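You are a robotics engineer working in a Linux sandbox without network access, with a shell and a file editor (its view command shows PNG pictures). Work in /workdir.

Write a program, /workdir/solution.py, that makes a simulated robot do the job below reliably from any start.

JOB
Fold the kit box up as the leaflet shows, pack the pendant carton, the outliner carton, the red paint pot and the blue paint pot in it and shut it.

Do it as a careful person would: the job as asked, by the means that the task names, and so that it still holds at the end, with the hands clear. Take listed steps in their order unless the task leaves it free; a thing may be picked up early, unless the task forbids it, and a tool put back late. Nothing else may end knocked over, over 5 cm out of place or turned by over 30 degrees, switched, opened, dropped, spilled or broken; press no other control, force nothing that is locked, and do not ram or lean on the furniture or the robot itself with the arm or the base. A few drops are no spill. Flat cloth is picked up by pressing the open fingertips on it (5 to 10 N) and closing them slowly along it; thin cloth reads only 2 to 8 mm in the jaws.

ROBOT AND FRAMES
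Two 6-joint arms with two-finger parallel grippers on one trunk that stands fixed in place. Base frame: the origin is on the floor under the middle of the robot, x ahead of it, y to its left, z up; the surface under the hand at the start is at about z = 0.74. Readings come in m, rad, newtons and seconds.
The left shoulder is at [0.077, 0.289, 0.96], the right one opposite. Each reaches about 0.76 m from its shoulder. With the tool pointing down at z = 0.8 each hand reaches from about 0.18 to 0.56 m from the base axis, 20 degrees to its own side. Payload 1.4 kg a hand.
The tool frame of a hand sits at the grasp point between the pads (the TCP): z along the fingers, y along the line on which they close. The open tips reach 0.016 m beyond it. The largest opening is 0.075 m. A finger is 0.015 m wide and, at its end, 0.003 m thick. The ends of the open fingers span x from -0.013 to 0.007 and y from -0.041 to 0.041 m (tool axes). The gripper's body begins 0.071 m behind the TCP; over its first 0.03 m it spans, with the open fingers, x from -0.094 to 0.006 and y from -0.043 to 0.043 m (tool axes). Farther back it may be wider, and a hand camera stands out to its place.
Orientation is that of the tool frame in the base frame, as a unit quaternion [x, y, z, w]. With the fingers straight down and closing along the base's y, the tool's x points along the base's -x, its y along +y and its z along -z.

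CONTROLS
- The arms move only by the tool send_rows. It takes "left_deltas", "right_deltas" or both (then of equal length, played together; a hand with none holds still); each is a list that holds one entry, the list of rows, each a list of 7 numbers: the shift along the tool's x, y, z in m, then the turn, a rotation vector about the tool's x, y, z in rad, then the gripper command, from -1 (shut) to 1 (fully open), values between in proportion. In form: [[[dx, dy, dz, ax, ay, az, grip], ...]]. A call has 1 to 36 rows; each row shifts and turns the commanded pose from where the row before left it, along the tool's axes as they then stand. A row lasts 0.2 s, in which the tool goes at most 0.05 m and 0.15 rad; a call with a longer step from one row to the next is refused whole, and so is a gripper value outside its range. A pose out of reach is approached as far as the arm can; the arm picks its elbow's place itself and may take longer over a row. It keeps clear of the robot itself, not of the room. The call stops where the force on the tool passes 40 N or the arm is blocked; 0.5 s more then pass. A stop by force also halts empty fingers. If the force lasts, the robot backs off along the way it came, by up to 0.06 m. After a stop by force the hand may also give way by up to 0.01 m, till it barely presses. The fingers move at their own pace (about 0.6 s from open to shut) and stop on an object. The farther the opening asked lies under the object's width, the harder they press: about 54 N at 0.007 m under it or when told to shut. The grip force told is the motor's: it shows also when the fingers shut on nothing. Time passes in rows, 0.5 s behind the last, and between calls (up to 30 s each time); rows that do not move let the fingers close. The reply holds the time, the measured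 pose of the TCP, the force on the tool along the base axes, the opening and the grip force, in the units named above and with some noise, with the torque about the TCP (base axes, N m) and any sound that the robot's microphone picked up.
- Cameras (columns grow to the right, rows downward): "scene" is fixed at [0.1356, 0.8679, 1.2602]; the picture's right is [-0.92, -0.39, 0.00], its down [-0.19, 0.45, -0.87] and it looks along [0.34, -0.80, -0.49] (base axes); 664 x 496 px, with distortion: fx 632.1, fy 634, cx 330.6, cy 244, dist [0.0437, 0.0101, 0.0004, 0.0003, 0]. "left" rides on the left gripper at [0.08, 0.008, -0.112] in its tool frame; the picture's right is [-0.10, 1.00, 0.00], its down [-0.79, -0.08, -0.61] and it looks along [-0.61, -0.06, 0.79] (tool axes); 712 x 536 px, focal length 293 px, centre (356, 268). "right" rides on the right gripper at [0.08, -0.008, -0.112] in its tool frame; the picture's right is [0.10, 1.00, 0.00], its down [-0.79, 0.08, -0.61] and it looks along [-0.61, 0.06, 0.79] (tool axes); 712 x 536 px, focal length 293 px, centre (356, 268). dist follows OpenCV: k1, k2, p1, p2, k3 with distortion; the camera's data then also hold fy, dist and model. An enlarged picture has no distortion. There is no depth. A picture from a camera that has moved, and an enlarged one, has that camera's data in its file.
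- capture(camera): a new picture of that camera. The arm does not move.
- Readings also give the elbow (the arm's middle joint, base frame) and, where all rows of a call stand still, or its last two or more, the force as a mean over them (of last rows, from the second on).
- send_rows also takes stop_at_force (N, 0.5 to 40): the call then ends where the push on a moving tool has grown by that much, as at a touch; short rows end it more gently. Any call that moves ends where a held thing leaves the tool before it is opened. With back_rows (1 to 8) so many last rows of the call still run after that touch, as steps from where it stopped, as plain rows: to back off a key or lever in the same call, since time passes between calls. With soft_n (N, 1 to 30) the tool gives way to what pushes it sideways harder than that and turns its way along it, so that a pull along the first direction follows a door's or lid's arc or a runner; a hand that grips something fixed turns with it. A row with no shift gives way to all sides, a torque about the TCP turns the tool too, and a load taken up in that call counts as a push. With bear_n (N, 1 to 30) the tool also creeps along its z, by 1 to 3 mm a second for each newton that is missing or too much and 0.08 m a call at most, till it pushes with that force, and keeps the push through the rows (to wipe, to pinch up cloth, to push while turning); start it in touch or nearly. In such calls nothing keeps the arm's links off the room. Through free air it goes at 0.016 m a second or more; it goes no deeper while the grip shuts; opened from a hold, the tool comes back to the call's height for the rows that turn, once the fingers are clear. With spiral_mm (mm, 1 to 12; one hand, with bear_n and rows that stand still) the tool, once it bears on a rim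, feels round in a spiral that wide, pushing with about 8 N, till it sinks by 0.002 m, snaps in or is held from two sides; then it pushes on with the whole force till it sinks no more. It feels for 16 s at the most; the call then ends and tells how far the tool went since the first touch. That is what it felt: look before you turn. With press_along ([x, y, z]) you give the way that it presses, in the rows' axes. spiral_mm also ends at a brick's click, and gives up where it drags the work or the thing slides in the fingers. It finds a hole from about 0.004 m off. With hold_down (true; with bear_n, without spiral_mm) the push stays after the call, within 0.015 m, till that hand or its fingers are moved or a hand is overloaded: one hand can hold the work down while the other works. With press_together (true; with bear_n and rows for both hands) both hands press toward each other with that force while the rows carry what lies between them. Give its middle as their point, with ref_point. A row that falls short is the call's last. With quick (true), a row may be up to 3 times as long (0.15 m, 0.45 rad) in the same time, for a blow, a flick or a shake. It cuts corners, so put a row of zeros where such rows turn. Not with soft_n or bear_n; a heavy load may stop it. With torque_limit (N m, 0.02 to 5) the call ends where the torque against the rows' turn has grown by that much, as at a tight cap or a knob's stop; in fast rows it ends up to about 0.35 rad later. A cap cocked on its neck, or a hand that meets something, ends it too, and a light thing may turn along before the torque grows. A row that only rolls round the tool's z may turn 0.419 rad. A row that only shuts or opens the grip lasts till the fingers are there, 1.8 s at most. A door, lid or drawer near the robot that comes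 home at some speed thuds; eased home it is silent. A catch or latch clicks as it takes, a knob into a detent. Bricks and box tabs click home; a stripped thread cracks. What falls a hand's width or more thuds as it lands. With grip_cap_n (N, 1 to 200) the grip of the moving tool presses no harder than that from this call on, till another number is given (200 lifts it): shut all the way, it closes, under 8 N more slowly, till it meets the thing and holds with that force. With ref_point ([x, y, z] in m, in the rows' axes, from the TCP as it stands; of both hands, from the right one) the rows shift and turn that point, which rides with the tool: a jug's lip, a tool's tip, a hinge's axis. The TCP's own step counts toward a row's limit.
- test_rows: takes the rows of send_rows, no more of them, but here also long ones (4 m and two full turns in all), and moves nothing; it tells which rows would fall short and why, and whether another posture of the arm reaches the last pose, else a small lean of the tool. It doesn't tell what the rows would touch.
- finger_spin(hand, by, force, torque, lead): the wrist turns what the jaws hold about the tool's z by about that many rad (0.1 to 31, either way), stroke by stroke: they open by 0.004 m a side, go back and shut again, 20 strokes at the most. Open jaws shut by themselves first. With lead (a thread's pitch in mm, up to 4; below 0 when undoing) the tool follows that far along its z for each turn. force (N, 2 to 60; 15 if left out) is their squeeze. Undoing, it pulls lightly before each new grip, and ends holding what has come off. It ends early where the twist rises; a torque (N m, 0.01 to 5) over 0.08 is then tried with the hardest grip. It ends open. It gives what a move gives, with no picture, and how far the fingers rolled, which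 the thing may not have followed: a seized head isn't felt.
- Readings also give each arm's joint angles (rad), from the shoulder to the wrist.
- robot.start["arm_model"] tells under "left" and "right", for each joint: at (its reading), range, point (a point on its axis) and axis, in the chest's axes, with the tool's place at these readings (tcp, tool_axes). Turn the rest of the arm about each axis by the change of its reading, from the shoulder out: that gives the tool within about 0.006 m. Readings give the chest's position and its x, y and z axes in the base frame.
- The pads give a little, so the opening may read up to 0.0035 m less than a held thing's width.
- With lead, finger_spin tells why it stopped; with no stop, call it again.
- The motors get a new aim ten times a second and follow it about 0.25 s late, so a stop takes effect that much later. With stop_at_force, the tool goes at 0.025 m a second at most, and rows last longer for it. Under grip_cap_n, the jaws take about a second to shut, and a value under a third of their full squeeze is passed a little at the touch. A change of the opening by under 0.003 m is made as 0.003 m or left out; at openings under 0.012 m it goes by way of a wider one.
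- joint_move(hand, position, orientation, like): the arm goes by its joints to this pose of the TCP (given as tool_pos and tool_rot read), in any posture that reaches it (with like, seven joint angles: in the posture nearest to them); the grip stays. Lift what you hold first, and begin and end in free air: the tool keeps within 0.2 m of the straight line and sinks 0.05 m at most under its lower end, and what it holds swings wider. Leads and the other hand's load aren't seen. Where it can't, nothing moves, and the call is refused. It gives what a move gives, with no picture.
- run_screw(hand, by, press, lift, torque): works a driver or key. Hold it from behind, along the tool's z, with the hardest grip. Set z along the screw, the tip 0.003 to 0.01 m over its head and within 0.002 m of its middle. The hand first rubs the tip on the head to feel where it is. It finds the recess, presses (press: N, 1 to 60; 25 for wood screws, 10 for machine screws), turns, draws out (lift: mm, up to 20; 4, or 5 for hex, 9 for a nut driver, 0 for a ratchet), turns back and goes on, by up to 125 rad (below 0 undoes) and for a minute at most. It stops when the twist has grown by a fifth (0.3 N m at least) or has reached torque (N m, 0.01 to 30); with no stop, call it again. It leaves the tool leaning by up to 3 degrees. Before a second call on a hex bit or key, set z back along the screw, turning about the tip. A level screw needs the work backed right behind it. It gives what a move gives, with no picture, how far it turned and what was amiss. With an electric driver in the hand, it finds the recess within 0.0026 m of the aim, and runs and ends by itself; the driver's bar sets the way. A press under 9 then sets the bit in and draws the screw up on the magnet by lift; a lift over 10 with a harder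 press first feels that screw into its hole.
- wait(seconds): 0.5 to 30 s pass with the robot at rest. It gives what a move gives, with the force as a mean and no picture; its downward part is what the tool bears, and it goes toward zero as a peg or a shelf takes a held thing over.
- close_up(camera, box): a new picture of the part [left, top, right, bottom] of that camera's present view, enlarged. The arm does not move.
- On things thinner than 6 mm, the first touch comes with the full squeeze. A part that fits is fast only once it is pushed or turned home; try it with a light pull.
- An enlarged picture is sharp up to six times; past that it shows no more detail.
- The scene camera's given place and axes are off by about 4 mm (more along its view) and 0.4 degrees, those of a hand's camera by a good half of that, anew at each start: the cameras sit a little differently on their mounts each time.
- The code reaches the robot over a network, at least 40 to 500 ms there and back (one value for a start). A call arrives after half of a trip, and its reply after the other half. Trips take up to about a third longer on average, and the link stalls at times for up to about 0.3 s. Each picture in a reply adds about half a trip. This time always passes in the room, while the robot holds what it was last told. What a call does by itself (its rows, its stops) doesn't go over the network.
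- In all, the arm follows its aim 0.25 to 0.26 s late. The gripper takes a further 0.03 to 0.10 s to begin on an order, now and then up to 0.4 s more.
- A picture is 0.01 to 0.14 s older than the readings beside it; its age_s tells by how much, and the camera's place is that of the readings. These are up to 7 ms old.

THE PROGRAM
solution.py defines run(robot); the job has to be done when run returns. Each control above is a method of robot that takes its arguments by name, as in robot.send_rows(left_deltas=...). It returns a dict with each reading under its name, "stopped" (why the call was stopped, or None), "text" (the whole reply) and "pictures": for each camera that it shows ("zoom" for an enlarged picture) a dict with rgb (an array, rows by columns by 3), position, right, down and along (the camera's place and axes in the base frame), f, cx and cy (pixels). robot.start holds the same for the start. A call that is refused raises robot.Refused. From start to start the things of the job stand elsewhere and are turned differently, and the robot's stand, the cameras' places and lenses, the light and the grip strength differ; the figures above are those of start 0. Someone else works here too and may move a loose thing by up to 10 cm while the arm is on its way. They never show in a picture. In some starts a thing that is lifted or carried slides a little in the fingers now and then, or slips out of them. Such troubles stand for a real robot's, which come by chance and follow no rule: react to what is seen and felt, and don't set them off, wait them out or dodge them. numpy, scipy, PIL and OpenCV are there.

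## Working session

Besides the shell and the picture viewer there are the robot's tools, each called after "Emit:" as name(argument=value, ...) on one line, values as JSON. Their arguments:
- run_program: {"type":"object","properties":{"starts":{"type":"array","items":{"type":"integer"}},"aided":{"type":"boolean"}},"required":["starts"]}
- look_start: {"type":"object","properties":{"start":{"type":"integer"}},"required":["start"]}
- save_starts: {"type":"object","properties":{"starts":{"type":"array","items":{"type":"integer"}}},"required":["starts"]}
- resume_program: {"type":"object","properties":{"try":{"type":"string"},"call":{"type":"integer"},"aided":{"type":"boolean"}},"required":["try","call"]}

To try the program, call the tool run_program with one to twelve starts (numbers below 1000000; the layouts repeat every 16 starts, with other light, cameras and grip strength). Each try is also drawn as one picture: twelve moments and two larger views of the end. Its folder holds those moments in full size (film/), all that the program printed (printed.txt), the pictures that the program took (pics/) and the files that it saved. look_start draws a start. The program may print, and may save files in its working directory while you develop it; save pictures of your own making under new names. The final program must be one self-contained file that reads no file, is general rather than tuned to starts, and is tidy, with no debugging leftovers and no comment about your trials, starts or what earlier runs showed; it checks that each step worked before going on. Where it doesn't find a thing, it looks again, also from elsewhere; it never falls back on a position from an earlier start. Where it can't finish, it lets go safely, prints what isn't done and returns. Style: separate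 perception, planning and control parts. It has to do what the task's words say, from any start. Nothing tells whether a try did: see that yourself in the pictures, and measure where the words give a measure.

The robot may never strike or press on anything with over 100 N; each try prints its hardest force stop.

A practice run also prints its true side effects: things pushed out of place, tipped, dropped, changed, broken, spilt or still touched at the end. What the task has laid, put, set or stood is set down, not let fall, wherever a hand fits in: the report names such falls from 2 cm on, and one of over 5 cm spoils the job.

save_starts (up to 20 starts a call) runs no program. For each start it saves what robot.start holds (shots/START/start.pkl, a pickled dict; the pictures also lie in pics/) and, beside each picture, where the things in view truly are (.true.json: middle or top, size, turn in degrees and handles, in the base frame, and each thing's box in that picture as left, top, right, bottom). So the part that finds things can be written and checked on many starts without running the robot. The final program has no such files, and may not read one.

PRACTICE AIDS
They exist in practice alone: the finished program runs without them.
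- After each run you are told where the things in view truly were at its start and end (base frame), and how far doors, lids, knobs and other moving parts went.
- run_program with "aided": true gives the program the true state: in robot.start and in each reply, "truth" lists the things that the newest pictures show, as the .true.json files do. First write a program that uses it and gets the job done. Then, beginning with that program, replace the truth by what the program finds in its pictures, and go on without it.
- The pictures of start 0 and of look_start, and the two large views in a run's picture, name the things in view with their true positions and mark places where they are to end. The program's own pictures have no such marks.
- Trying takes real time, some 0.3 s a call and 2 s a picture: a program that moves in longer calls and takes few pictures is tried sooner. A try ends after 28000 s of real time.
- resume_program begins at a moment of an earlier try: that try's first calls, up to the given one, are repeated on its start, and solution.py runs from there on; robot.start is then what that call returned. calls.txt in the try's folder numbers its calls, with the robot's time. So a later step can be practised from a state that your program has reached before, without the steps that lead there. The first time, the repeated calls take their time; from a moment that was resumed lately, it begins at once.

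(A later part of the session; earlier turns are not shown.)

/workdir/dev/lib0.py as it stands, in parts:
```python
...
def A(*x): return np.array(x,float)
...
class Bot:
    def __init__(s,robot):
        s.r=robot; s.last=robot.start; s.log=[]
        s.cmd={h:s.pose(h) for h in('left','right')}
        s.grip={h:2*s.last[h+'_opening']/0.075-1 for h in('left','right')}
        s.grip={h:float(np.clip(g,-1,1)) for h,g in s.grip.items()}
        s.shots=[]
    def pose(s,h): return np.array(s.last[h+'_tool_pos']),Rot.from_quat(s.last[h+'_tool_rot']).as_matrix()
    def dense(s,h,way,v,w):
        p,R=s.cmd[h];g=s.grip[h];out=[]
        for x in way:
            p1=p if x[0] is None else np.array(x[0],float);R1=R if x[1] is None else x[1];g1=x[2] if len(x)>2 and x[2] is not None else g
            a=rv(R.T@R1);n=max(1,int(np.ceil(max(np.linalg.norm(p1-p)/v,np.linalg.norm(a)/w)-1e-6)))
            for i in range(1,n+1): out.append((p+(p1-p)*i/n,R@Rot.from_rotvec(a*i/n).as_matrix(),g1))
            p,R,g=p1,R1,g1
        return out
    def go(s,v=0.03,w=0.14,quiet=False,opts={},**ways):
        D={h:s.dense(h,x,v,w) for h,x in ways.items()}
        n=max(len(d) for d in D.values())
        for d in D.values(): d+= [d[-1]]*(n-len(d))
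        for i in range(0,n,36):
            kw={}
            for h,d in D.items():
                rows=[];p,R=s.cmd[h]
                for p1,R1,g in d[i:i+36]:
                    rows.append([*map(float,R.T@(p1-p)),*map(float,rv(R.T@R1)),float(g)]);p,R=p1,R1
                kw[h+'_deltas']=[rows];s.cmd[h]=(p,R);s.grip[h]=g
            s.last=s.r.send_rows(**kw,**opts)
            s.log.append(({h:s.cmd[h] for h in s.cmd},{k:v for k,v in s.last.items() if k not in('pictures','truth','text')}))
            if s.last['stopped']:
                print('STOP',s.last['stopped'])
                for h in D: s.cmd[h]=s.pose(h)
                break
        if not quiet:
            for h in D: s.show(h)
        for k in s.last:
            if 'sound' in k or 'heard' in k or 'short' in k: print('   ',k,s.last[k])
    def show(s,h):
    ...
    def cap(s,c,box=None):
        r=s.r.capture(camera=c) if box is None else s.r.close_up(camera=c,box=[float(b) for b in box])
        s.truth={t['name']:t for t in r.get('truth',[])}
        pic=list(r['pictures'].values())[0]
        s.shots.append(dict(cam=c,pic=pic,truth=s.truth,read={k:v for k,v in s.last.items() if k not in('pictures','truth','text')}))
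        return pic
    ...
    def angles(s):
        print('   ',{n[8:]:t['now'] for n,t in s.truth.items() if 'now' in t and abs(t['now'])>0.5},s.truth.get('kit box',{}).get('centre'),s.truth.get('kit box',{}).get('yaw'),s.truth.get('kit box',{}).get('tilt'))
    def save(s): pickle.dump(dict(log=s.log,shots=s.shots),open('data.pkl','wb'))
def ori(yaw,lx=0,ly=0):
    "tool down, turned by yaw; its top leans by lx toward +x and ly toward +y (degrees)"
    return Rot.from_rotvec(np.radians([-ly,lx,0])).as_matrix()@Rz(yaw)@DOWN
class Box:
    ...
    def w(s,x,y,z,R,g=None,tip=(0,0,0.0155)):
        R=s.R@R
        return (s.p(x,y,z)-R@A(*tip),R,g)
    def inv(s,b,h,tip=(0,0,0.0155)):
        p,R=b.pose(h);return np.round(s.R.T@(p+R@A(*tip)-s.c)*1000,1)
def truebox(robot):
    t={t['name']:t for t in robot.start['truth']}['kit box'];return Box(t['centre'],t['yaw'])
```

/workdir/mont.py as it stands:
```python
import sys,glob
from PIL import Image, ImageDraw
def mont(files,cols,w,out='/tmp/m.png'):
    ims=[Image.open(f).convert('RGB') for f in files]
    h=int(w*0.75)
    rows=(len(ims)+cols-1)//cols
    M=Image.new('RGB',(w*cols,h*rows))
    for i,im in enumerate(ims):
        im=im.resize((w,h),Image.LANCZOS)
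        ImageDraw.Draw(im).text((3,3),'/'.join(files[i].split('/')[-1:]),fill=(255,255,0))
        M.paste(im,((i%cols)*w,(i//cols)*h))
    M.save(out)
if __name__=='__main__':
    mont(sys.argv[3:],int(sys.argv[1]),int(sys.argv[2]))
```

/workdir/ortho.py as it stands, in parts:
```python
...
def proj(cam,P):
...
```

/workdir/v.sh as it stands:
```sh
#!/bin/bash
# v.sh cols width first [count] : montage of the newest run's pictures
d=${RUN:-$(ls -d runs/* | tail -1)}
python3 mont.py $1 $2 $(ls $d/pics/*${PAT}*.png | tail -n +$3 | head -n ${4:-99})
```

View /tmp/m.png

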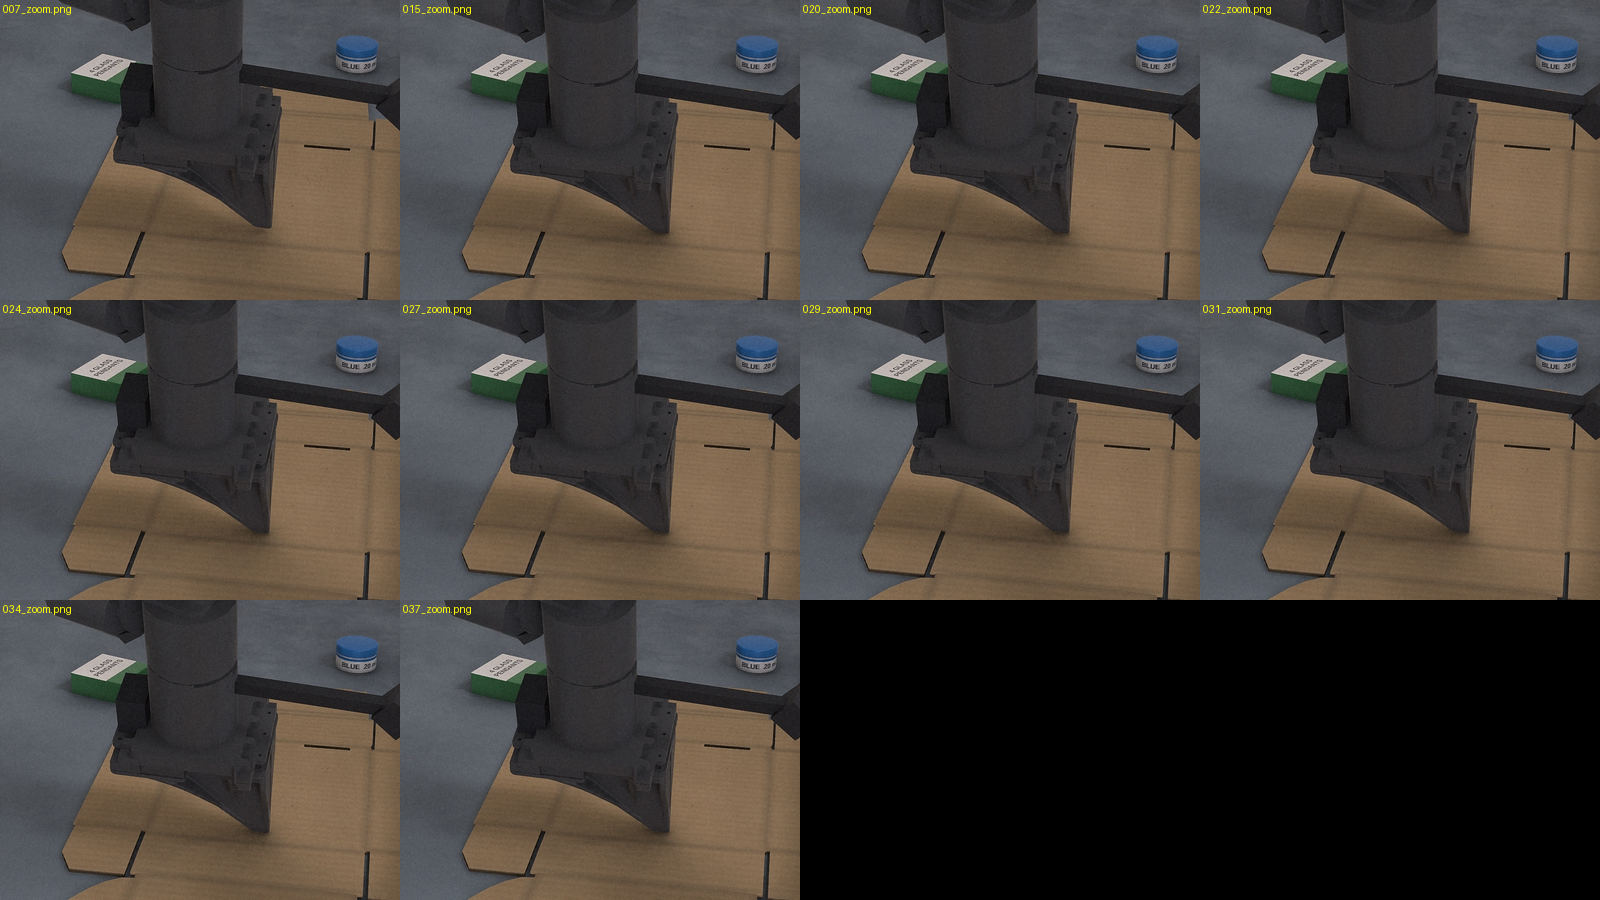

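```bash
cd /workdir; cat > dev/kin.py <<'E'
import numpy as np
from scipy.spatial.transform import Rotation as Rot
def rodr(a,t):
    x,y,z=a;c=np.cos(t);s=np.sin(t);C=1-c
    return np.array([[c+x*x*C,x*y*C-z*s,x*z*C+y*s],[y*x*C+z*s,c+y*y*C,y*z*C-x*s],[z*x*C-y*s,z*y*C+x*s,c+z*z*C]])
def logR(R):
    v=np.array([R[2,1]-R[1,2],R[0,2]-R[2,0],R[1,0]-R[0,1]])/2;s=np.linalg.norm(v);c=(np.trace(R)-1)/2
    if s<1e-6: return v if c>0 else Rot.from_matrix(R).as_rotvec()
    return v*np.arctan2(s,c)/s
IDX=[0,1,3,4,5,6]
class Kin:
    def __init__(s,start,h):
        m=start['arm_model'][h];c=np.array([0,0,0.96])
        s.at=np.array(m['at'])[IDX];s.lim=np.array(m['range'])[IDX];s.pt=np.array(m['point'])[IDX]+c
        s.ax=np.array(m['axis'])[IDX];s.ax/=np.linalg.norm(s.ax,axis=1)[:,None]
        s.p0=np.array(m['tcp'])+c;s.R0=Rot.from_matrix(np.array(m['tool_axes']).T).as_matrix()
    def fk(s,q,full=False):
        R=np.eye(3);t=np.zeros(3);ax=[];pt=[]
        for i in range(6):
            ax.append(R@s.ax[i]);pt.append(R@s.pt[i]+t)
            Ri=rodr(s.ax[i],q[i]-s.at[i]);t=R@(s.pt[i]-Ri@s.pt[i])+t;R=R@Ri
        p=R@s.p0+t
        if not full: return p,R@s.R0
        ax=np.array(ax);pt=np.array(pt)
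        return p,R@s.R0,np.vstack([np.cross(ax,p-pt).T,ax.T]),pt
    def ik(s,p,R,q=None,n=40):
        q=s.at.copy() if q is None else np.array(q)
        for _ in range(n):
            p1,R1,J,_=s.fk(q,True);e=np.r_[p-p1,logR(R@R1.T)]
            if np.abs(e).max()<1e-5: break
            d=np.linalg.solve(J.T@J+1e-5*np.eye(6),J.T@e);q=q+d*min(1,0.4/np.abs(d).max())
        return q,(np.min(np.minimum(q-s.lim[:,0],s.lim[:,1]-q)) if np.abs(e).max()<1e-3 else -9)
E
cat > /tmp/a.py <<'E'
import sys; sys.path.insert(0,'/workdir/dev')
from kin import *; import pickle
np.set_printoptions(precision=3,suppress=True,linewidth=200)
st=pickle.load(open('shots/9/start.pkl','rb'))
L=pickle.load(open('runs/006_start9/data.pkl','rb'))['log']
print({k:v for k,v in L[0][1].items() if not k.startswith('left_') and not k.startswith('right_')})
K=Kin(st,'left')
for c,r in pickle.load(open('runs/005_start9/data.pkl','rb'))['log'][:7]+L[:6]:
    q=np.array(r['left_joint angles'])[IDX];p,R,J,_=K.fk(q,True)
    qc,m=K.ik(*c['left'],q)
    tau=J.T@np.r_[r['left_contact_force'],r['left_wrist_torque']]
    print((p-r['left_tool_pos'])*1000,qc-q,-tau,-tau/(qc-q))
E
python3 /tmp/a.py
```

```text
{'stopped': None, 'time_s': 3.0, 'right hand out of reach, approached as far as the arm can': 'row 9 (row 9: joint 4 at its end (1 is at the shoulder); short by 0.008 m and 0.0 rad)', "left joints allow a turn about the tool's z of": [2.618, -1.571], "right joints allow a turn about the tool's z of": [1.571, -0.175], 'chest position': [-0.0002, -0.0, 0.9601], 'chest axes': [[1.0, 0.0, 0.0], [0.0, 1.0, 0.0], [0.0, 0.0, 1.0]]}
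[-0.11  -0.453 -0.252] [-0.006  0.016  0.001  0.003 -0.01  -0.014] [-0.136  0.486  0.213 -0.227  0.06  -0.06 ] [ 23.132  31.056 178.169 -80.392  -5.871   4.188]
[0.103 0.169 0.028] [-0.006 -0.021  0.014 -0.01  -0.009  0.01 ] [-0.075  0.238  1.648  1.232  0.015 -0.073] [  11.644  -11.33   121.566 -125.262   -1.624   -6.991]
[-0.453  0.357 -0.544] [-0.007 -0.021  0.014 -0.011 -0.009  0.013] [ 0.038  0.503  2.101  1.372  0.019 -0.169] [  -5.732  -23.459  148.376 -124.121   -2.088  -13.441]
[0.5   0.41  0.439] [-0.007 -0.015  0.011 -0.007 -0.009  0.009] [ 0.139  0.595  2.183  1.396 -0.058 -0.191] [ -20.815  -38.529  195.649 -197.922    6.251  -22.239]
[-0.024  0.241  0.114] [ 0.004  0.015 -0.014  0.006 -0.009 -0.021] [ 0.089 -0.702 -2.041 -1.237 -0.163  0.161] [  25.201  -46.976  141.335 -200.682   17.612   -7.815]
[0.023 0.018 0.319] [ 0.005  0.02  -0.02   0.012 -0.007 -0.016] [ 0.256 -0.341 -1.931 -1.403 -0.183  0.036] [  50.16   -17.346   97.508 -118.65    25.183   -2.197]
[ 0.061 -0.536 -0.084] [ 0.008 -0.019  0.012 -0.005 -0.005 -0.011] [-0.103  0.228  1.705  1.263 -0.002  0.134] [ -13.075  -12.096  143.756 -236.748    0.303  -11.722]
[ 0.096 -0.099  0.258] [-0.004  0.016  0.005 -0.009 -0.017 -0.011] [-0.19   0.424 -0.025 -0.295  0.15  -0.122] [50.764 26.33  -5.077 31.68  -8.976 11.38 ]
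[-0.267 -0.065 -0.142] [-0.006  0.018  0.013 -0.022 -0.016 -0.013] [ 0.221  0.858  0.531  0.007  0.061 -0.045] [-38.497  47.656  41.701  -0.307  -3.85    3.561]
[-0.192  0.193 -0.152] [-0.004  0.029  0.013 -0.026 -0.016 -0.011] [ 0.026  1.316  0.334 -0.346  0.233 -0.126] [ -7.07   46.06   26.033  13.501 -14.796  11.745]
[ 0.114 -0.071  0.337] [-0.002  0.047  0.015 -0.046 -0.005 -0.011] [ 0.55   2.709  0.993 -0.459  0.317 -0.162] [-316.242   58.075   67.522   10.06   -66.647   15.116]
[0.641 0.096 0.203] [ 0.005  0.063  0.016 -0.064  0.009 -0.01 ] [ 0.514  4.046  1.347 -0.72   0.652 -0.159] [97.701 64.112 84.963 11.213 70.575 16.363]
[ 0.503 -0.074  0.345] [ 0.005  0.063  0.016 -0.064  0.011 -0.01 ] [ 0.585  3.934  0.991 -0.955  0.673 -0.159] [111.194  62.339  62.535  14.873  59.873  16.413]
```

```bash
cd /workdir; python3 - <<'E'
s=open('dev/lib0.py').read()
s=s.replace("        s.shots=[]\n","        s.shots=[];s.kin={h:Kin(robot.start,h) for h in s.cmd}\n")
s=s.replace("        n=max(len(d) for d in D.values())\n","""        for h,d in D.items():
            q=np.array(s.last[h+'_joint angles'])[IDX]
            for i,(p,R,g) in enumerate(d):
                q,m=s.kin[h].ik(p,R,q)
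                if m<0: s.save();raise RuntimeError(f'unreach {h} row {i} of {len(d)} {p} {q}')
        n=max(len(d) for d in D.values())
""")
s=s.replace("if 'sound' in k or 'heard' in k or 'short' in k: print('   ',k,s.last[k])","if not k.startswith(('left_','right_','chest','left joints','right joints')) and k not in('stopped','text','time_s','truth','pictures'): print('   ',k,s.last[k])")
s=s.replace("def go(s,v=0.03,w=0.14,quiet=False","def go(s,v=0.03,w=0.14,quiet=True")
open('dev/lib0.py','w').write(s)
E
cat > dev/e2.py <<'E'
def run(robot):
    b=Bot(robot);B=truebox(robot)
    RL=ori(0,0,20);RR=ori(0,0,-10)
    def look(t=''):
        b.cap('right');print(t,B.inv(b,'right'),b.last['right_contact_force'],end='');b.angles()
    b.go(left=[B.w(-20,65,60,RL,-1)],right=[B.w(145,-50,60,RR,-1),B.w(145,-50,40,RR,-1)])
    b.go(left=[B.w(-20,65,5,RL)],right=[B.w(145,-50,5,RR)],v=0.01)
    b.go(left=[B.w(-20,65,-17,RL)],right=[B.w(145,-50,-8,RR)],v=0.005);look()
    b.go(right=[B.w(120,-50,-6,RR)],v=0.004);look()
    def arc(a,r=45): return B.w(76.5+r*np.cos(np.radians(a)),-50,r*np.sin(np.radians(a)),RR)
    for a in (10,25,45,70,90):
        b.go(right=[arc(a)],v=0.005);look(a)
    b.go(right=[B.w(130,-50,45,RR)],v=0.01);look('rel')
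    robot.wait(seconds=20);look('wait')
    b.save()
E
echo 'cat dev/kin.py dev/lib0.py dev/$1.py > solution.py' > mk.sh; chmod +x mk.sh; ./mk.sh e2
```

```text
(no output)
```

Emit:
run_program(starts=[9], aided=true)

```text
start 9: the program crashed; ended at 0 s after 0 calls; force stops 0; side effects: none; picture: runs/007_start9/film.png
truly, at the start (base frame, m): kit box middle [0.352, 0.036, 0.741], turned 2.0 degrees; pendant carton middle [0.513, -0.124, 0.75], turned -108.0 degrees; kit box inside top [0.352, 0.038, 0.743], turned 2.0 degrees; outliner carton middle [0.46, -0.248, 0.75], turned 120.0 degrees; red paint pot middle [0.482, -0.34, 0.752], turned 46.0 degrees; blue paint pot middle [0.301, -0.224, 0.752], turned -71.0 degrees; kit box left side middle [0.249, 0.033, 0.741], turned to -0.0 degrees (shut 90.0, open 0.0); kit box left front ear middle [0.252, -0.075, 0.741], turned to -0.0 degrees (shut 90.0, open 0.0); kit box front wall middle [0.355, -0.072, 0.741], turned to -0.0 degrees (shut 90.0, open 0.0); kit box left back ear middle [0.246, 0.14, 0.741], turned to 0.0 degrees (shut 90.0, open 0.0); kit box back wall middle [0.348, 0.144, 0.741], turned to -0.0 degrees (shut 90.0, open 0.0); kit box wall top middle [0.356, -0.102, 0.741], turned to -0.0 degrees (shut 90.0, open 0.0); kit box inner wall middle [0.357, -0.132, 0.741], turned to -0.0 degrees (shut 90.0, open 0.0); kit box right side middle [0.455, 0.039, 0.741], turned to -0.0 degrees (shut 90.0, open 0.0); kit box right front ear middle [0.458, -0.068, 0.741], turned to -0.0 degrees (shut 90.0, open 0.0); kit box right back ear middle [0.451, 0.147, 0.741], turned to 0.0 degrees (shut 90.0, open 0.0)
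truly, at the end (base frame, m): kit box middle [0.352, 0.036, 0.741], turned 2.0 degrees; pendant carton middle [0.513, -0.124, 0.75], turned -108.0 degrees; kit box inside top [0.352, 0.038, 0.743], turned 2.0 degrees; outliner carton middle [0.46, -0.248, 0.75], turned 120.0 degrees; red paint pot middle [0.482, -0.34, 0.752], turned 46.0 degrees; blue paint pot middle [0.301, -0.224, 0.752], turned -71.0 degrees; kit box left side middle [0.249, 0.033, 0.741], turned to -0.0 degrees (shut 90.0, open 0.0); kit box left front ear middle [0.252, -0.075, 0.741], turned to -0.0 degrees (shut 90.0, open 0.0); kit box front wall middle [0.355, -0.072, 0.741], turned to -0.0 degrees (shut 90.0, open 0.0); kit box left back ear middle [0.246, 0.14, 0.741], turned to 0.0 degrees (shut 90.0, open 0.0); kit box back wall middle [0.348, 0.144, 0.741], turned to -0.0 degrees (shut 90.0, open 0.0); kit box wall top middle [0.356, -0.102, 0.741], turned to -0.0 degrees (shut 90.0, open 0.0); kit box inner wall middle [0.357, -0.132, 0.741], turned to -0.0 degrees (shut 90.0, open 0.0); kit box right side middle [0.455, 0.039, 0.741], turned to -0.0 degrees (shut 90.0, open 0.0); kit box right front ear middle [0.458, -0.068, 0.741], turned to -0.0 degrees (shut 90.0, open 0.0); kit box right back ear middle [0.451, 0.147, 0.741], turned to 0.0 degrees (shut 90.0, open 0.0)
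truly, parts that move: kit box left side turns from 90 (shut) to 0 (open) degrees: -0 at the start, -0 to -0 on the way, -0 at the end; kit box left front ear turns from 90 (shut) to 0 (open) degrees: -0 at the start, -0 to -0 on the way, -0 at the end; kit box front wall turns from 90 (shut) to 0 (open) degrees: -0 at the start, -0 to -0 on the way, -0 at the end; kit box left back ear turns from 90 (shut) to 0 (open) degrees: 0 at the start, 0 to 0 on the way, 0 at the end; kit box back wall turns from 90 (shut) to 0 (open) degrees: -0 at the start, -0 to -0 on the way, -0 at the end; kit box wall top turns from 90 (shut) to 0 (open) degrees: -0 at the start, -0 to -0 on the way, -0 at the end; kit box inner wall turns from 90 (shut) to 0 (open) degrees: -0 at the start, -0 to -0 on the way, -0 at the end; kit box right side turns from 90 (shut) to 0 (open) degrees: -0 at the start, -0 to -0 on the way, -0 at the end
Traceback (most recent call last):
  File "solution.py", line 120, in run
    b.go(left=[B.w(-20,65,60,RL,-1)],right=[B.w(145,-50,60,RR,-1),B.w(145,-50,40,RR,-1)])
    ~~~~^^^^^^^^^^^^^^^^^^^^^^^^^^^^^^^^^^^^^^^^^^^^^^^^^^^^^^^^^^^^^^^^^^^^^^^^^^^^^^^^^
  File "solution.py", line 64, in go
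    if m<0: s.save();raise RuntimeError(f'unreach {h} row {i} of {len(d)} {p} {q}')
                     ^^^^^^^^^^^^^^^^^^^^^^^^^^^^^^^^^^^^^^^^^^^^^^^^^^^^^^^^^^^^^^
RuntimeError: unreach right row 12 of 14 [ 0.4988 -0.0116  0.8153] [0.495  1.2775 0.4813 1.3045 1.4146 0.4662]
```

```bash
cd /workdir; ./v.sh 3 480 4
```

```text
Traceback (most recent call last):
AttributeError: '_idat' object has no attribute 'fileno'

During handling of the above exception, another exception occurred:

Traceback (most recent call last):
  File "/workdir/mont.py", line 14, in <module>
    mont(sys.argv[3:],int(sys.argv[1]),int(sys.argv[2]))
    ~~~~^^^^^^^^^^^^^^^^^^^^^^^^^^^^^^^^^^^^^^^^^^^^^^^^
  File "/workdir/mont.py", line 12, in mont
    M.save(out)
    ~~~~~~^^^^^
ValueError: cannot write empty image
```

View /tmp/m.png

```bash
cd /workdir; cat > dry.py <<'E'
"offline dry run of solution.py with a perfect robot (reach check only)"
import sys,pickle,json,runpy,os,numpy as np,io,contextlib
sys.path.insert(0,'/workdir/dev')
from kin import *
class Fake:
    Refused=RuntimeError
    def __init__(s,n):
        s.start=pickle.load(open(f'/workdir/shots/{n}/start.pkl','rb'))
        s.start['truth']=json.load(open(f'/workdir/shots/{n}/pics/000_scene.true.json'))['things']
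        s.st=dict(s.start);s.k={h:Kin(s.start,h) for h in('left','right')}
    def send_rows(s,**kw):
        s.st=dict(s.st)
        for h in s.k:
            p=np.array(s.st[h+'_tool_pos']);R=Rot.from_quat(s.st[h+'_tool_rot']).as_matrix();q=np.array(s.st[h+'_joint angles'])[IDX]
            for r in kw.get(h+'_deltas',[[]])[0]:
                p=p+R@r[:3];R=R@Rot.from_rotvec(r[3:6]).as_matrix();q,_=s.k[h].ik(p,R,q);s.st[h+'_opening']=(r[6]+1)*0.0375
            s.st[h+'_tool_pos']=list(p);s.st[h+'_tool_rot']=list(Rot.from_matrix(R).as_quat());s.st[h+'_joint angles']=list(np.insert(q,2,0))
        return s.st
    def wait(s,**k): return s.st
    def capture(s,**k): return s.st
    def close_up(s,**k): return s.st
os.chdir('/tmp')
with contextlib.redirect_stdout(io.StringIO()):
    runpy.run_path('/workdir/solution.py')['run'](Fake(sys.argv[1]))
print('dry ok')
E
sed -i 's/RR=ori(0,0,-10)/RR=ori(30,-10,-15)/' dev/e2.py; ./mk.sh e2; python3 dry.py 9 2>&1 | tail -1
```

```text
dry ok
```

Emit:
run_program(starts=[9], aided=true)

```text
start 9: the program ran to its end; ended at 39 s after 20 calls; force stops 0; side effects: kit box is still touched; picture: runs/008_start9/film.png
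truly, at the start (base frame, m): kit box middle [0.352, 0.036, 0.741], turned 2.0 degrees; pendant carton middle [0.513, -0.124, 0.75], turned -108.0 degrees; kit box inside top [0.352, 0.038, 0.743], turned 2.0 degrees; outliner carton middle [0.46, -0.248, 0.75], turned 120.0 degrees; red paint pot middle [0.482, -0.34, 0.752], turned 46.0 degrees; blue paint pot middle [0.301, -0.224, 0.752], turned -71.0 degrees; kit box left side middle [0.249, 0.033, 0.741], turned to -0.0 degrees (shut 90.0, open 0.0); kit box left front ear middle [0.252, -0.075, 0.741], turned to -0.0 degrees (shut 90.0, open 0.0); kit box front wall middle [0.355, -0.072, 0.741], turned to -0.0 degrees (shut 90.0, open 0.0); kit box left back ear middle [0.246, 0.14, 0.741], turned to 0.0 degrees (shut 90.0, open 0.0); kit box back wall middle [0.348, 0.144, 0.741], turned to -0.0 degrees (shut 90.0, open 0.0); kit box wall top middle [0.356, -0.102, 0.741], turned to -0.0 degrees (shut 90.0, open 0.0); kit box inner wall middle [0.357, -0.132, 0.741], turned to -0.0 degrees (shut 90.0, open 0.0); kit box right side middle [0.455, 0.039, 0.741], turned to -0.0 degrees (shut 90.0, open 0.0); kit box right front ear middle [0.458, -0.068, 0.741], turned to -0.0 degrees (shut 90.0, open 0.0); kit box right back ear middle [0.451, 0.147, 0.741], turned to 0.0 degrees (shut 90.0, open 0.0)
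truly, at the end (base frame, m): kit box middle [0.351, 0.034, 0.741], turned 2.0 degrees; pendant carton middle [0.513, -0.124, 0.75], turned -108.0 degrees; kit box inside top [0.351, 0.036, 0.743], turned 2.0 degrees; outliner carton middle [0.46, -0.248, 0.75], turned 120.0 degrees; red paint pot middle [0.482, -0.34, 0.752], turned 46.0 degrees; blue paint pot middle [0.301, -0.224, 0.752], turned -71.0 degrees; kit box back wall middle [0.349, 0.143, 0.741], turned to 0.1 degrees (shut 90.0, open 0.0); kit box right side middle [0.455, 0.037, 0.742], turned to 0.2 degrees (shut 90.0, open 0.0); kit box right front ear middle [0.457, -0.07, 0.742], turned to -0.0 degrees (shut 90.0, open 0.0); kit box left back ear middle [0.246, 0.139, 0.742], turned to 0.1 degrees (shut 90.0, open 0.0); kit box left side middle [0.248, 0.032, 0.742], turned to 0.1 degrees (shut 90.0, open 0.0); kit box right back ear middle [0.452, 0.145, 0.742], turned to 0.0 degrees (shut 90.0, open 0.0); kit box lid middle [0.346, 0.246, 0.742], turned to -0.1 degrees (shut 90.0, open 0.0); kit box front wall middle [0.354, -0.074, 0.742], turned to -0.0 degrees (shut 90.0, open 0.0); kit box left lid wing middle [0.253, 0.247, 0.742], turned to 0.0 degrees (shut 90.0, open 0.0); kit box wall top middle [0.355, -0.104, 0.742], turned to -0.0 degrees (shut 90.0, open 0.0)
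truly, parts that move: kit box left side turns from 90 (shut) to 0 (open) degrees: -0 at the start, -0 to 0.1 on the way, 0.1 at the end; kit box left front ear turns from 90 (shut) to 0 (open) degrees: -0 at the start, -0 to -0 on the way, -0 at the end; kit box front wall turns from 90 (shut) to 0 (open) degrees: -0 at the start, -0 to -0 on the way, -0 at the end; kit box left back ear turns from 90 (shut) to 0 (open) degrees: 0 at the start, 0 to 0.1 on the way, 0.1 at the end; kit box back wall turns from 90 (shut) to 0 (open) degrees: -0 at the start, -0 to 0.1 on the way, 0.1 at the end; kit box wall top turns from 90 (shut) to 0 (open) degrees: -0 at the start, -0 to -0 on the way, -0 at the end; kit box inner wall turns from 90 (shut) to 0 (open) degrees: -0 at the start, -0 to -0 on the way, -0 at the end; kit box right side turns from 90 (shut) to 0 (open) degrees: -0 at the start, -0 to 0.2 on the way, 0.2 at the end
 [152.2 -49.1   7.8] [0.0, -0.4, 2.7]    {} [0.352, 0.036, 0.741] 2.0 0
 [148.  -50.1   3.3] [10.3, 2.4, 1.3]    {} [0.352, 0.036, 0.741] 2.0 0
10 [140.2 -50.3   4. ] [7.6, 3.6, -2.1]    {} [0.352, 0.036, 0.741] 2.0 0
25 [123.6 -52.3   7.9] [8.7, 3.9, -1.9]    {} [0.351, 0.035, 0.741] 2.0 0
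45 [112.9 -53.   20.9] [8.2, 5.0, -1.9]    {} [0.351, 0.035, 0.741] 2.0 0
70 [ 91.5 -55.1  31.3] [7.4, 4.4, -2.5]    {} [0.351, 0.035, 0.741] 2.0 0
90 [ 75.7 -53.9  34. ] [7.6, 4.3, -1.5]    {} [0.351, 0.035, 0.741] 2.0 0
rel [132.4 -46.5  53.6] [-9.3, -4.6, 0.0]    {} [0.351, 0.035, 0.741] 2.0 0
wait [132.4 -46.5  53.6] [-9.3, -4.6, 0.0]    {} [0.351, 0.034, 0.741] 2.0 0
```

```bash
cd /workdir; cat > dev/e3.py <<'E'
def run(robot):
    b=Bot(robot);B=truebox(robot)
    rng=np.random.default_rng(1)
    for h,sg in(('left',1),('right',-1)):
        o='right' if sg>0 else 'left'
        b.go(**{o:[(A(0.3,-0.38*sg,0.9),ori(0),-1)]})
        n=0
        while n<22:
            p=A(rng.uniform(.25,.47),sg*rng.uniform(-.05,.25),rng.uniform(.79,.9));R=ori(rng.uniform(-60,60)-sg*20,rng.uniform(-30,10),sg*rng.uniform(-10,35))
            q=np.array(b.last[h+'_joint angles'])[IDX];ok=True
            for p1,R1,g in b.dense(h,[(p,R,-1)],.03,.14):
                q,m=b.kin[h].ik(p1,R1,q);ok&=m>0.05
            if not ok: continue
            n+=1
            b.go(**{h:[(p,R,-1)]},v=0.03 if n%2 else 0.01,w=0.14 if n%2 else 0.05);b.cap(h)
            if n%4==0: b.go(**{h:[(None,None)]*3})
        for R in (ori(0),ori(-60*sg,-15,20*sg)):
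            b.go(**{h:[B.w(0,20*sg,60,R),B.w(0,20*sg,20,R)]})
            for z in (5,0,-5,-10,-20,-30,-10,5,20):
                b.go(**{h:[B.w(0,20*sg,z,R)]},v=0.005)
                if z in(5,-10,-30): b.cap(h)
        b.go(**{h:[B.w(0,20*sg,80,R)]})
    b.save()
E
./mk.sh e3; python3 dry.py 9 2>&1 | tail -1
```

```text
dry ok
```

Emit:
run_program(starts=[9,18], aided=true)

```text
start 9: the program ran to its end; ended at 225 s after 163 calls; force stops 0; side effects: none; picture: runs/009_start9/film.png
truly, at the start (base frame, m): kit box middle [0.352, 0.036, 0.741], turned 2.0 degrees; pendant carton middle [0.513, -0.124, 0.75], turned -108.0 degrees; kit box inside top [0.352, 0.038, 0.743], turned 2.0 degrees; outliner carton middle [0.46, -0.248, 0.75], turned 120.0 degrees; red paint pot middle [0.482, -0.34, 0.752], turned 46.0 degrees; blue paint pot middle [0.301, -0.224, 0.752], turned -71.0 degrees; kit box left side middle [0.249, 0.033, 0.741], turned to -0.0 degrees (shut 90.0, open 0.0); kit box left front ear middle [0.252, -0.075, 0.741], turned to -0.0 degrees (shut 90.0, open 0.0); kit box front wall middle [0.355, -0.072, 0.741], turned to -0.0 degrees (shut 90.0, open 0.0); kit box left back ear middle [0.246, 0.14, 0.741], turned to 0.0 degrees (shut 90.0, open 0.0); kit box back wall middle [0.348, 0.144, 0.741], turned to -0.0 degrees (shut 90.0, open 0.0); kit box wall top middle [0.356, -0.102, 0.741], turned to -0.0 degrees (shut 90.0, open 0.0); kit box inner wall middle [0.357, -0.132, 0.741], turned to -0.0 degrees (shut 90.0, open 0.0); kit box right side middle [0.455, 0.039, 0.741], turned to -0.0 degrees (shut 90.0, open 0.0); kit box right front ear middle [0.458, -0.068, 0.741], turned to -0.0 degrees (shut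 90.0, open 0.0); kit box right back ear middle [0.451, 0.147, 0.741], turned to 0.0 degrees (shut 90.0, open 0.0)
truly, at the end (base frame, m): kit box middle [0.355, 0.039, 0.741], turned 2.0 degrees; pendant carton middle [0.513, -0.124, 0.75], turned -108.0 degrees; kit box inside top [0.355, 0.041, 0.743], turned 2.0 degrees; blue paint pot middle [0.301, -0.224, 0.752], turned -71.0 degrees; kit box front wall middle [0.358, -0.069, 0.742], turned to 0.0 degrees (shut 90.0, open 0.0); kit box left side middle [0.252, 0.036, 0.742], turned to 0.1 degrees (shut 90.0, open 0.0); kit box wall top middle [0.359, -0.099, 0.742], turned to -0.0 degrees (shut 90.0, open 0.0); kit box right side middle [0.458, 0.042, 0.742], turned to 0.1 degrees (shut 90.0, open 0.0); kit box left front ear middle [0.255, -0.071, 0.742], turned to 0.0 degrees (shut 90.0, open 0.0); kit box right front ear middle [0.461, -0.065, 0.742], turned to 0.0 degrees (shut 90.0, open 0.0); kit box inner wall middle [0.36, -0.128, 0.742], turned to -0.0 degrees (shut 90.0, open 0.0); kit box back wall middle [0.352, 0.148, 0.741], turned to 0.0 degrees (shut 90.0, open 0.0); kit box lid flap middle [0.346, 0.349, 0.741], turned to 0.0 degrees (shut 90.0, open 0.0); kit box left back ear middle [0.249, 0.144, 0.742], turned to 0.1 degrees (shut 90.0, open 0.0); kit box right back ear middle [0.455, 0.15, 0.742], turned to 0.1 degrees (shut 90.0, open 0.0); kit box left lid wing middle [0.256, 0.251, 0.742], turned to 0.0 degrees (shut 90.0, open 0.0)
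truly, parts that move: kit box left side turns from 90 (shut) to 0 (open) degrees: -0 at the start, -0 to 0.1 on the way, 0.1 at the end; kit box left front ear turns from 90 (shut) to 0 (open) degrees: -0 at the start, -0 to -0 on the way, 0 at the end; kit box front wall turns from 90 (shut) to 0 (open) degrees: -0 at the start, -0 to -0 on the way, 0 at the end; kit box left back ear turns from 90 (shut) to 0 (open) degrees: 0 at the start, 0 to 0.1 on the way, 0.1 at the end; kit box back wall turns from 90 (shut) to 0 (open) degrees: -0 at the start, -0 to 0.1 on the way, 0 at the end; kit box wall top turns from 90 (shut) to 0 (open) degrees: -0 at the start, -0 to -0 on the way, -0 at the end; kit box inner wall turns from 90 (shut) to 0 (open) degrees: -0 at the start, -0 to -0 on the way, -0 at the end; kit box right side turns from 90 (shut) to 0 (open) degrees: -0 at the start, -0 to 0.1 on the way, 0.1 at the end

start 18: the program ran to its end; ended at 235 s after 163 calls; force stops 0; side effects: none; picture: runs/009_start18/film.png
truly, at the start (base frame, m): kit box middle [0.353, 0.021, 0.741], turned 6.0 degrees; pendant carton middle [0.511, -0.253, 0.75], turned -118.0 degrees; kit box inside top [0.353, 0.023, 0.743], turned 6.0 degrees; outliner carton middle [0.425, -0.324, 0.75], turned 69.0 degrees; red paint pot middle [0.3, -0.248, 0.752], turned 129.0 degrees; blue paint pot middle [0.24, -0.404, 0.752], turned -111.0 degrees; kit box left side middle [0.25, 0.01, 0.741], turned to -0.0 degrees (shut 90.0, open 0.0); kit box left front ear middle [0.263, -0.097, 0.741], turned to -0.0 degrees (shut 90.0, open 0.0); kit box front wall middle [0.365, -0.086, 0.741], turned to -0.0 degrees (shut 90.0, open 0.0); kit box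 left back ear middle [0.239, 0.117, 0.741], turned to 0.0 degrees (shut 90.0, open 0.0); kit box back wall middle [0.341, 0.129, 0.741], turned to -0.0 degrees (shut 90.0, open 0.0); kit box wall top middle [0.368, -0.116, 0.741], turned to -0.0 degrees (shut 90.0, open 0.0); kit box inner wall middle [0.372, -0.145, 0.741], turned to -0.0 degrees (shut 90.0, open 0.0); kit box right side middle [0.455, 0.033, 0.741], turned to -0.0 degrees (shut 90.0, open 0.0); kit box right front ear middle [0.467, -0.074, 0.741], turned to -0.0 degrees (shut 90.0, open 0.0); kit box right back ear middle [0.443, 0.14, 0.741], turned to 0.0 degrees (shut 90.0, open 0.0)
truly, at the end (base frame, m): kit box middle [0.351, 0.02, 0.741], turned 6.0 degrees; pendant carton middle [0.511, -0.253, 0.75], turned -118.0 degrees; kit box inside top [0.351, 0.022, 0.743], turned 6.0 degrees; outliner carton middle [0.425, -0.324, 0.75], turned 69.0 degrees; red paint pot middle [0.3, -0.248, 0.752], turned 129.0 degrees; blue paint pot middle [0.24, -0.404, 0.752], turned -111.0 degrees; kit box front wall middle [0.363, -0.088, 0.742], turned to 0.0 degrees (shut 90.0, open 0.0); kit box wall top middle [0.366, -0.117, 0.742], turned to -0.0 degrees (shut 90.0, open 0.0); kit box right side middle [0.454, 0.031, 0.742], turned to 0.1 degrees (shut 90.0, open 0.0); kit box left side middle [0.249, 0.009, 0.742], turned to 0.1 degrees (shut 90.0, open 0.0); kit box right front ear middle [0.465, -0.076, 0.742], turned to 0.0 degrees (shut 90.0, open 0.0); kit box left front ear middle [0.261, -0.098, 0.742], turned to 0.0 degrees (shut 90.0, open 0.0); kit box inner wall middle [0.369, -0.147, 0.742], turned to -0.0 degrees (shut 90.0, open 0.0); kit box back wall middle [0.34, 0.128, 0.741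], turned to -0.0 degrees (shut 90.0, open 0.0); kit box lid flap middle [0.318, 0.328, 0.742], turned to 0.0 degrees (shut 90.0, open 0.0); kit box right back ear middle [0.442, 0.138, 0.742], turned to 0.1 degrees (shut 90.0, open 0.0)
truly, parts that move: kit box left side turns from 90 (shut) to 0 (open) degrees: -0 at the start, -0 to 0.1 on the way, 0.1 at the end; kit box left front ear turns from 90 (shut) to 0 (open) degrees: -0 at the start, -0 to -0 on the way, 0 at the end; kit box front wall turns from 90 (shut) to 0 (open) degrees: -0 at the start, -0 to -0 on the way, 0 at the end; kit box left back ear turns from 90 (shut) to 0 (open) degrees: 0 at the start, 0 to 0.1 on the way, 0.1 at the end; kit box back wall turns from 90 (shut) to 0 (open) degrees: -0 at the start, -0 to 0.1 on the way, -0 at the end; kit box wall top turns from 90 (shut) to 0 (open) degrees: -0 at the start, -0 to -0 on the way, -0 at the end; kit box inner wall turns from 90 (shut) to 0 (open) degrees: -0 at the start, -0 to -0 on the way, -0 at the end; kit box right side turns from 90 (shut) to 0 (open) degrees: -0 at the start, -0 to 0.1 on the way, 0.1 at the end
```

```bash
cd /workdir; ls runs; cat > /tmp/a.py <<'E'
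import sys,glob; sys.path.insert(0,'/workdir/dev')
from kin import *; import pickle
np.set_printoptions(precision=3,suppress=True,linewidth=200)
for d,n in zip(sorted(glob.glob('runs/*'))[-2:],(9,2)):
  st=pickle.load(open(f'shots/{n}/start.pkl','rb'))
  L=pickle.load(open(d+'/data.pkl','rb'))['log']
  for h in('left','right'):
    K=Kin(st,h);rows=[];F=[];E=[];qp=None
    for c,r in L:
        q=np.array(r[h+'_joint angles'])[IDX];p,R,J,_=K.fk(q,True)
        qm,_=K.ik(np.array(r[h+'_tool_pos']),Rot.from_quat(r[h+'_tool_rot']).as_matrix(),q)
        qc,m=K.ik(*c[h],q)
        if qp is not None and np.abs(qc-qp).max()>1e-3:
            Ji=np.linalg.inv(J.T);rows.append(Ji[:3]*(qc-qm));F.append(r[h+'_contact_force']);E.append(np.r_[(qc-qm)*np.sign(qc-qp),np.abs(qc-qp),p[2]])
        qp=qc
    X=np.vstack(rows);y=np.concatenate(F);k=np.linalg.lstsq(X,y,rcond=None)[0];E=np.array(E)
    print(d,h,'K',k,'res',np.std(X@k-y),np.std(y))
    for j in range(6):
        m=(E[:,6+j]>0.06)&(E[:,12]>0.785);print('   j',j,np.percentile(E[m,j],[0,10,50,90,100]))
E
python3 /tmp/a.py
```

```text
002_start1
003_start7
004_start7
005_start9
006_start9
007_start9
008_start9
009_start18
009_start9
runs/009_start18 left K [-22.413 -53.527 -10.088 -20.05   -2.135   0.926] res 1.6646519030123352 5.699666873523031
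   j 0 [0.001 0.003 0.006 0.008 0.01 ]
   j 1 [-0.021  0.015  0.021  0.031  0.036]
   j 2 [-0.011  0.01   0.018  0.03   0.039]
   j 3 [-0.018  0.013  0.023  0.04   0.048]
   j 4 [-0.016 -0.001  0.019  0.027  0.031]
   j 5 [0.005 0.015 0.024 0.039 0.055]
runs/009_start18 right K [-22.502 -43.243   6.233 -16.859  -0.372  -1.439] res 2.3058191057507944 4.691029275513225
   j 0 [-0.002  0.003  0.007  0.009  0.012]
   j 1 [0.012 0.014 0.023 0.029 0.043]
   j 2 [-0.027  0.011  0.018  0.027  0.071]
   j 3 [-0.03   0.003  0.024  0.049  0.058]
   j 4 [0.011 0.016 0.021 0.033 0.036]
   j 5 [0.007 0.011 0.02  0.05  0.057]
runs/009_start9 left K [-24.15  -56.402 -17.899 -17.879  13.311  -3.924] res 1.4597816568888984 5.128091706881207
   j 0 [0.001 0.004 0.007 0.014 0.022]
   j 1 [-0.015  0.013  0.021  0.026  0.034]
   j 2 [-0.006  0.01   0.017  0.023  0.028]
   j 3 [0.008 0.013 0.022 0.045 0.048]
   j 4 [-0.014 -0.002  0.016  0.025  0.031]
   j 5 [0.    0.014 0.026 0.041 0.055]
runs/009_start9 right K [-36.979 -45.839  -2.507 -11.058 -11.856   2.207] res 2.2188985980282525 4.403144038437963
   j 0 [-0.     0.003  0.005  0.009  0.011]
   j 1 [0.009 0.014 0.021 0.028 0.034]
   j 2 [-0.019  0.011  0.016  0.023  0.029]
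   j 3 [-0.024  0.004  0.026  0.052  0.062]
   j 4 [0.01  0.013 0.019 0.032 0.035]
   j 5 [0.01  0.011 0.02  0.049 0.06 ]
```

```bash
cd /workdir; cat > /tmp/a.py <<'E'
import sys,glob; sys.path.insert(0,'/workdir/dev')
from kin import *; import pickle
np.set_printoptions(precision=3,suppress=True,linewidth=200)
def f(x,k=1000): return ' '.join(f'{v*k:5.0f}' for v in x)
for d,n in (('runs/009_start9',9),):
  st=pickle.load(open(f'shots/{n}/start.pkl','rb'))
  L=pickle.load(open(d+'/data.pkl','rb'))['log']
  for h in('left','right'):
    K=Kin(st,h);qp=None;prev=None
    for i,(c,r) in enumerate(L):
        q=np.array(r[h+'_joint angles'])[IDX];p,R,J,_=K.fk(q,True)
        qm,_=K.ik(np.array(r[h+'_tool_pos']),Rot.from_quat(r[h+'_tool_rot']).as_matrix(),q)
        qc,m=K.ik(*c[h],q)
        act=h+' joints allow a turn about the tool\'s z of' in r
        tau=J.T@np.r_[r[h+'_contact_force'],r[h+'_wrist_torque']]
        line=f'{i:3d} dq {f(qc-qm)} | tau {f(-tau,100)} | F {f(r[h+"_contact_force"],1)} z {p[2]:.3f}'
        if act and qp is not None and np.abs(qc-qp).max()<1e-3: print(prev);print(line,'*')
        elif act and p[2]<0.775 and h=='left': print(line)
        qp=qc;prev=line
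E
python3 /tmp/a.py
```

```text
  5 dq     8    13   -12     8   -19     6 | tau     2   -73  -212  -121   -10     2 | F    -4     4    -1 z 0.873
  6 dq    10    13   -13     9   -10     8 | tau   -12   -40  -141   -80    -4     7 | F    -3     3    -0 z 0.874 *
 10 dq    -5    18   -19    22    11    27 | tau   -79   -69  -246  -169    27     8 | F    -7     4    -0 z 0.885
 11 dq    -4    17   -19    17    10    12 | tau   -76  -100  -282  -185    31    12 | F    -7     4    -1 z 0.885 *
 15 dq   -13   -19    19   -23    -1     5 | tau   -15    34   151    97    15   -13 | F     4    -3     0 z 0.877
 16 dq    -7   -17    17   -13    -2     4 | tau   -10    60   193   113     9   -16 | F     4    -3     1 z 0.878 *
 20 dq     7   -34    16   -31     4   -24 | tau   -22    31   245   194    20    12 | F     6    -6    -2 z 0.822
 21 dq     8   -30    13   -11     5   -12 | tau   -21    45   231   173    19     9 | F     6    -6    -1 z 0.823 *
 25 dq     8    24   -23    22   -15    27 | tau    47  -145  -335  -265   -24    17 | F    -8     8    -0 z 0.836
 26 dq     8    19   -12     7   -14    14 | tau    32   -96  -307  -265   -20    18 | F    -8     8     1 z 0.837 *
 30 dq    -5    16    19   -19   -14    10 | tau   -24   106    55    -8    13     2 | F    -0    -0     3 z 0.770
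 31 dq    -5    18    19   -18   -14    12 | tau   -44    79    37   -12    16     5 | F    -0    -1     2 z 0.765
 32 dq    -5    17    22   -22   -13    12 | tau   -11    98    65     6     2     9 | F     0    -0     2 z 0.761
 33 dq    -4    28    20   -27   -13    13 | tau   -48   164    23   -69    25    10 | F    -2     0     6 z 0.760
 34 dq    -3    48    26   -55   -12    12 | tau   -12   312    49  -125    17    16 | F    -3     2    11 z 0.759
 35 dq    -2    72    25   -79    -9    11 | tau   -12   437    59  -181    23    16 | F    -4     3    15 z 0.758
 36 dq    -1    27    20   -28    -7    12 | tau     6   289   198    25     3     1 | F     2    -1     7 z 0.759
 37 dq    -1    -4    12    10    -6    12 | tau     6    71    77    33    -7     2 | F     1    -1     1 z 0.760
 38 dq    -0   -36     4     6    -5    11 | tau   -23   -84    10    58     2     0 | F     1    -1    -3 z 0.763
 40 dq     4    15    20   -27   -10    -9 | tau    45   143    93    22   -21    -2 | F     1     1     4 z 0.767
 41 dq     3    16    20   -26   -12    -9 | tau    14   152   125    41    -7    -6 | F     1    -1     4 z 0.762
 42 dq     4    28    21   -35   -11    -8 | tau    -2   241   124    17    -0    -8 | F    -1     0     8 z 0.761
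 43 dq     3    43    21   -49   -11    -8 | tau     0   359   144     1     2   -10 | F    -2     2    12 z 0.761
 44 dq     4    73    24   -83   -11    -8 | tau     8   548   110   -72    -8   -11 | F    -6     5    20 z 0.760
 45 dq     5   104    25  -115   -11    -7 | tau    26   785   198   -71   -22    -7 | F    -7     6    28 z 0.759
 46 dq     3    42    20   -47   -11    -6 | tau     0   442   148   -15    -7    -3 | F    -3     3    15 z 0.760
 47 dq     3    -2    16     2   -11    -6 | tau    18   122   108    44   -13    -1 | F     1    -0     3 z 0.762
 48 dq     4   -27     7    13   -11    -7 | tau     8   -44   101    83    -7    -1 | F     3    -3    -4 z 0.767
 54 dq     5    17   -12   -30   -16   -11 | tau    74   -47  -212  -148   -30   -15 | F    -5    -4     1 z 0.823
 55 dq     5    17   -13   -24   -12   -11 | tau   -17    29  -155  -123     2   -22 | F    -6    -3     3 z 0.824 *
 59 dq     4    21   -23    19    -6    10 | tau   -34   -92  -250  -170    -1    17 | F    -6    -4     1 z 0.793
 60 dq     4    18   -17     9    -6    10 | tau   -20   -61  -228  -165    -3    16 | F    -6    -4     2 z 0.794 *
 64 dq     6    15   -14    15   -19    19 | tau   -20   -59  -229  -155   -11    26 | F    -5    -5     0 z 0.852
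 65 dq     5    14   -12     6   -15    11 | tau   -38   -68  -209  -132    -8    24 | F    -4    -4    -0 z 0.852 *
 69 dq    -4    15   -21    19    20   -11 | tau     3   -50  -185  -112    13   -13 | F    -4    -3     1 z 0.805
 70 dq    -4    16   -20    15    14    -5 | tau    33   -80  -235  -135     8   -11 | F    -4    -5     0 z 0.806 *
 74 dq     9    21   -16    32   -13   -11 | tau    75  -141  -270  -199   -20     3 | F    -4    -8    -2 z 0.875
 75 dq     9    18   -13     5    -9    -9 | tau    46  -124  -264  -206   -14     8 | F    -5    -8    -1 z 0.875 *
```

```bash
cd /workdir; cat > /tmp/g.py <<'E'
import sys; sys.path.insert(0,'/workdir')
import pickle,numpy as np,cv2
from ortho import proj
D=pickle.load(open('runs/006_start9/data.pkl','rb'))['shots'][:4]
a=np.radians(1.75);R=np.array([[np.cos(a),-np.sin(a),0],[np.sin(a),np.cos(a),0],[0,0,1]])
res=0.3
xs=np.arange(-140,140,res);ys=np.arange(-215,345,res)
Y,X=np.meshgrid(ys,xs)
P=np.stack([X,Y,np.full_like(X,3)],-1)/1000@R.T+[0.352,0.036,0.74]
im=np.zeros(X.shape+(3,),np.uint8)
for s,(y0,y1) in zip(D,[(-300,-60),(-60,60),(60,200),(200,400)]):
    u,v=proj(s['pic'],P)
    w=cv2.remap(s['pic']['rgb'],u.astype('f'),v.astype('f'),cv2.INTER_CUBIC)
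    m=(Y>=y0)&(Y<y1);im[m]=w[m]
cv2.imwrite('/tmp/blank_raw.png',im[...,::-1])
im=np.clip(im*1.35,0,255).astype(np.uint8)
for k in range(-220,350,20):
    r=int(round((k+140)/res));c=int(round((k+215)/res))
    if 0<=r<im.shape[0]: im[r,::8]=(255,255,0); cv2.putText(im,str(k),(0,r),0,.4,(255,0,0))
    if 0<=c<im.shape[1]: im[::8,c]=(255,255,0); cv2.putText(im,str(k),(c,im.shape[0]-3),0,.4,(255,0,0))
cv2.imwrite('/tmp/m.png',im[...,::-1])
E
python3 /tmp/g.py
```

```text
(no output)
```

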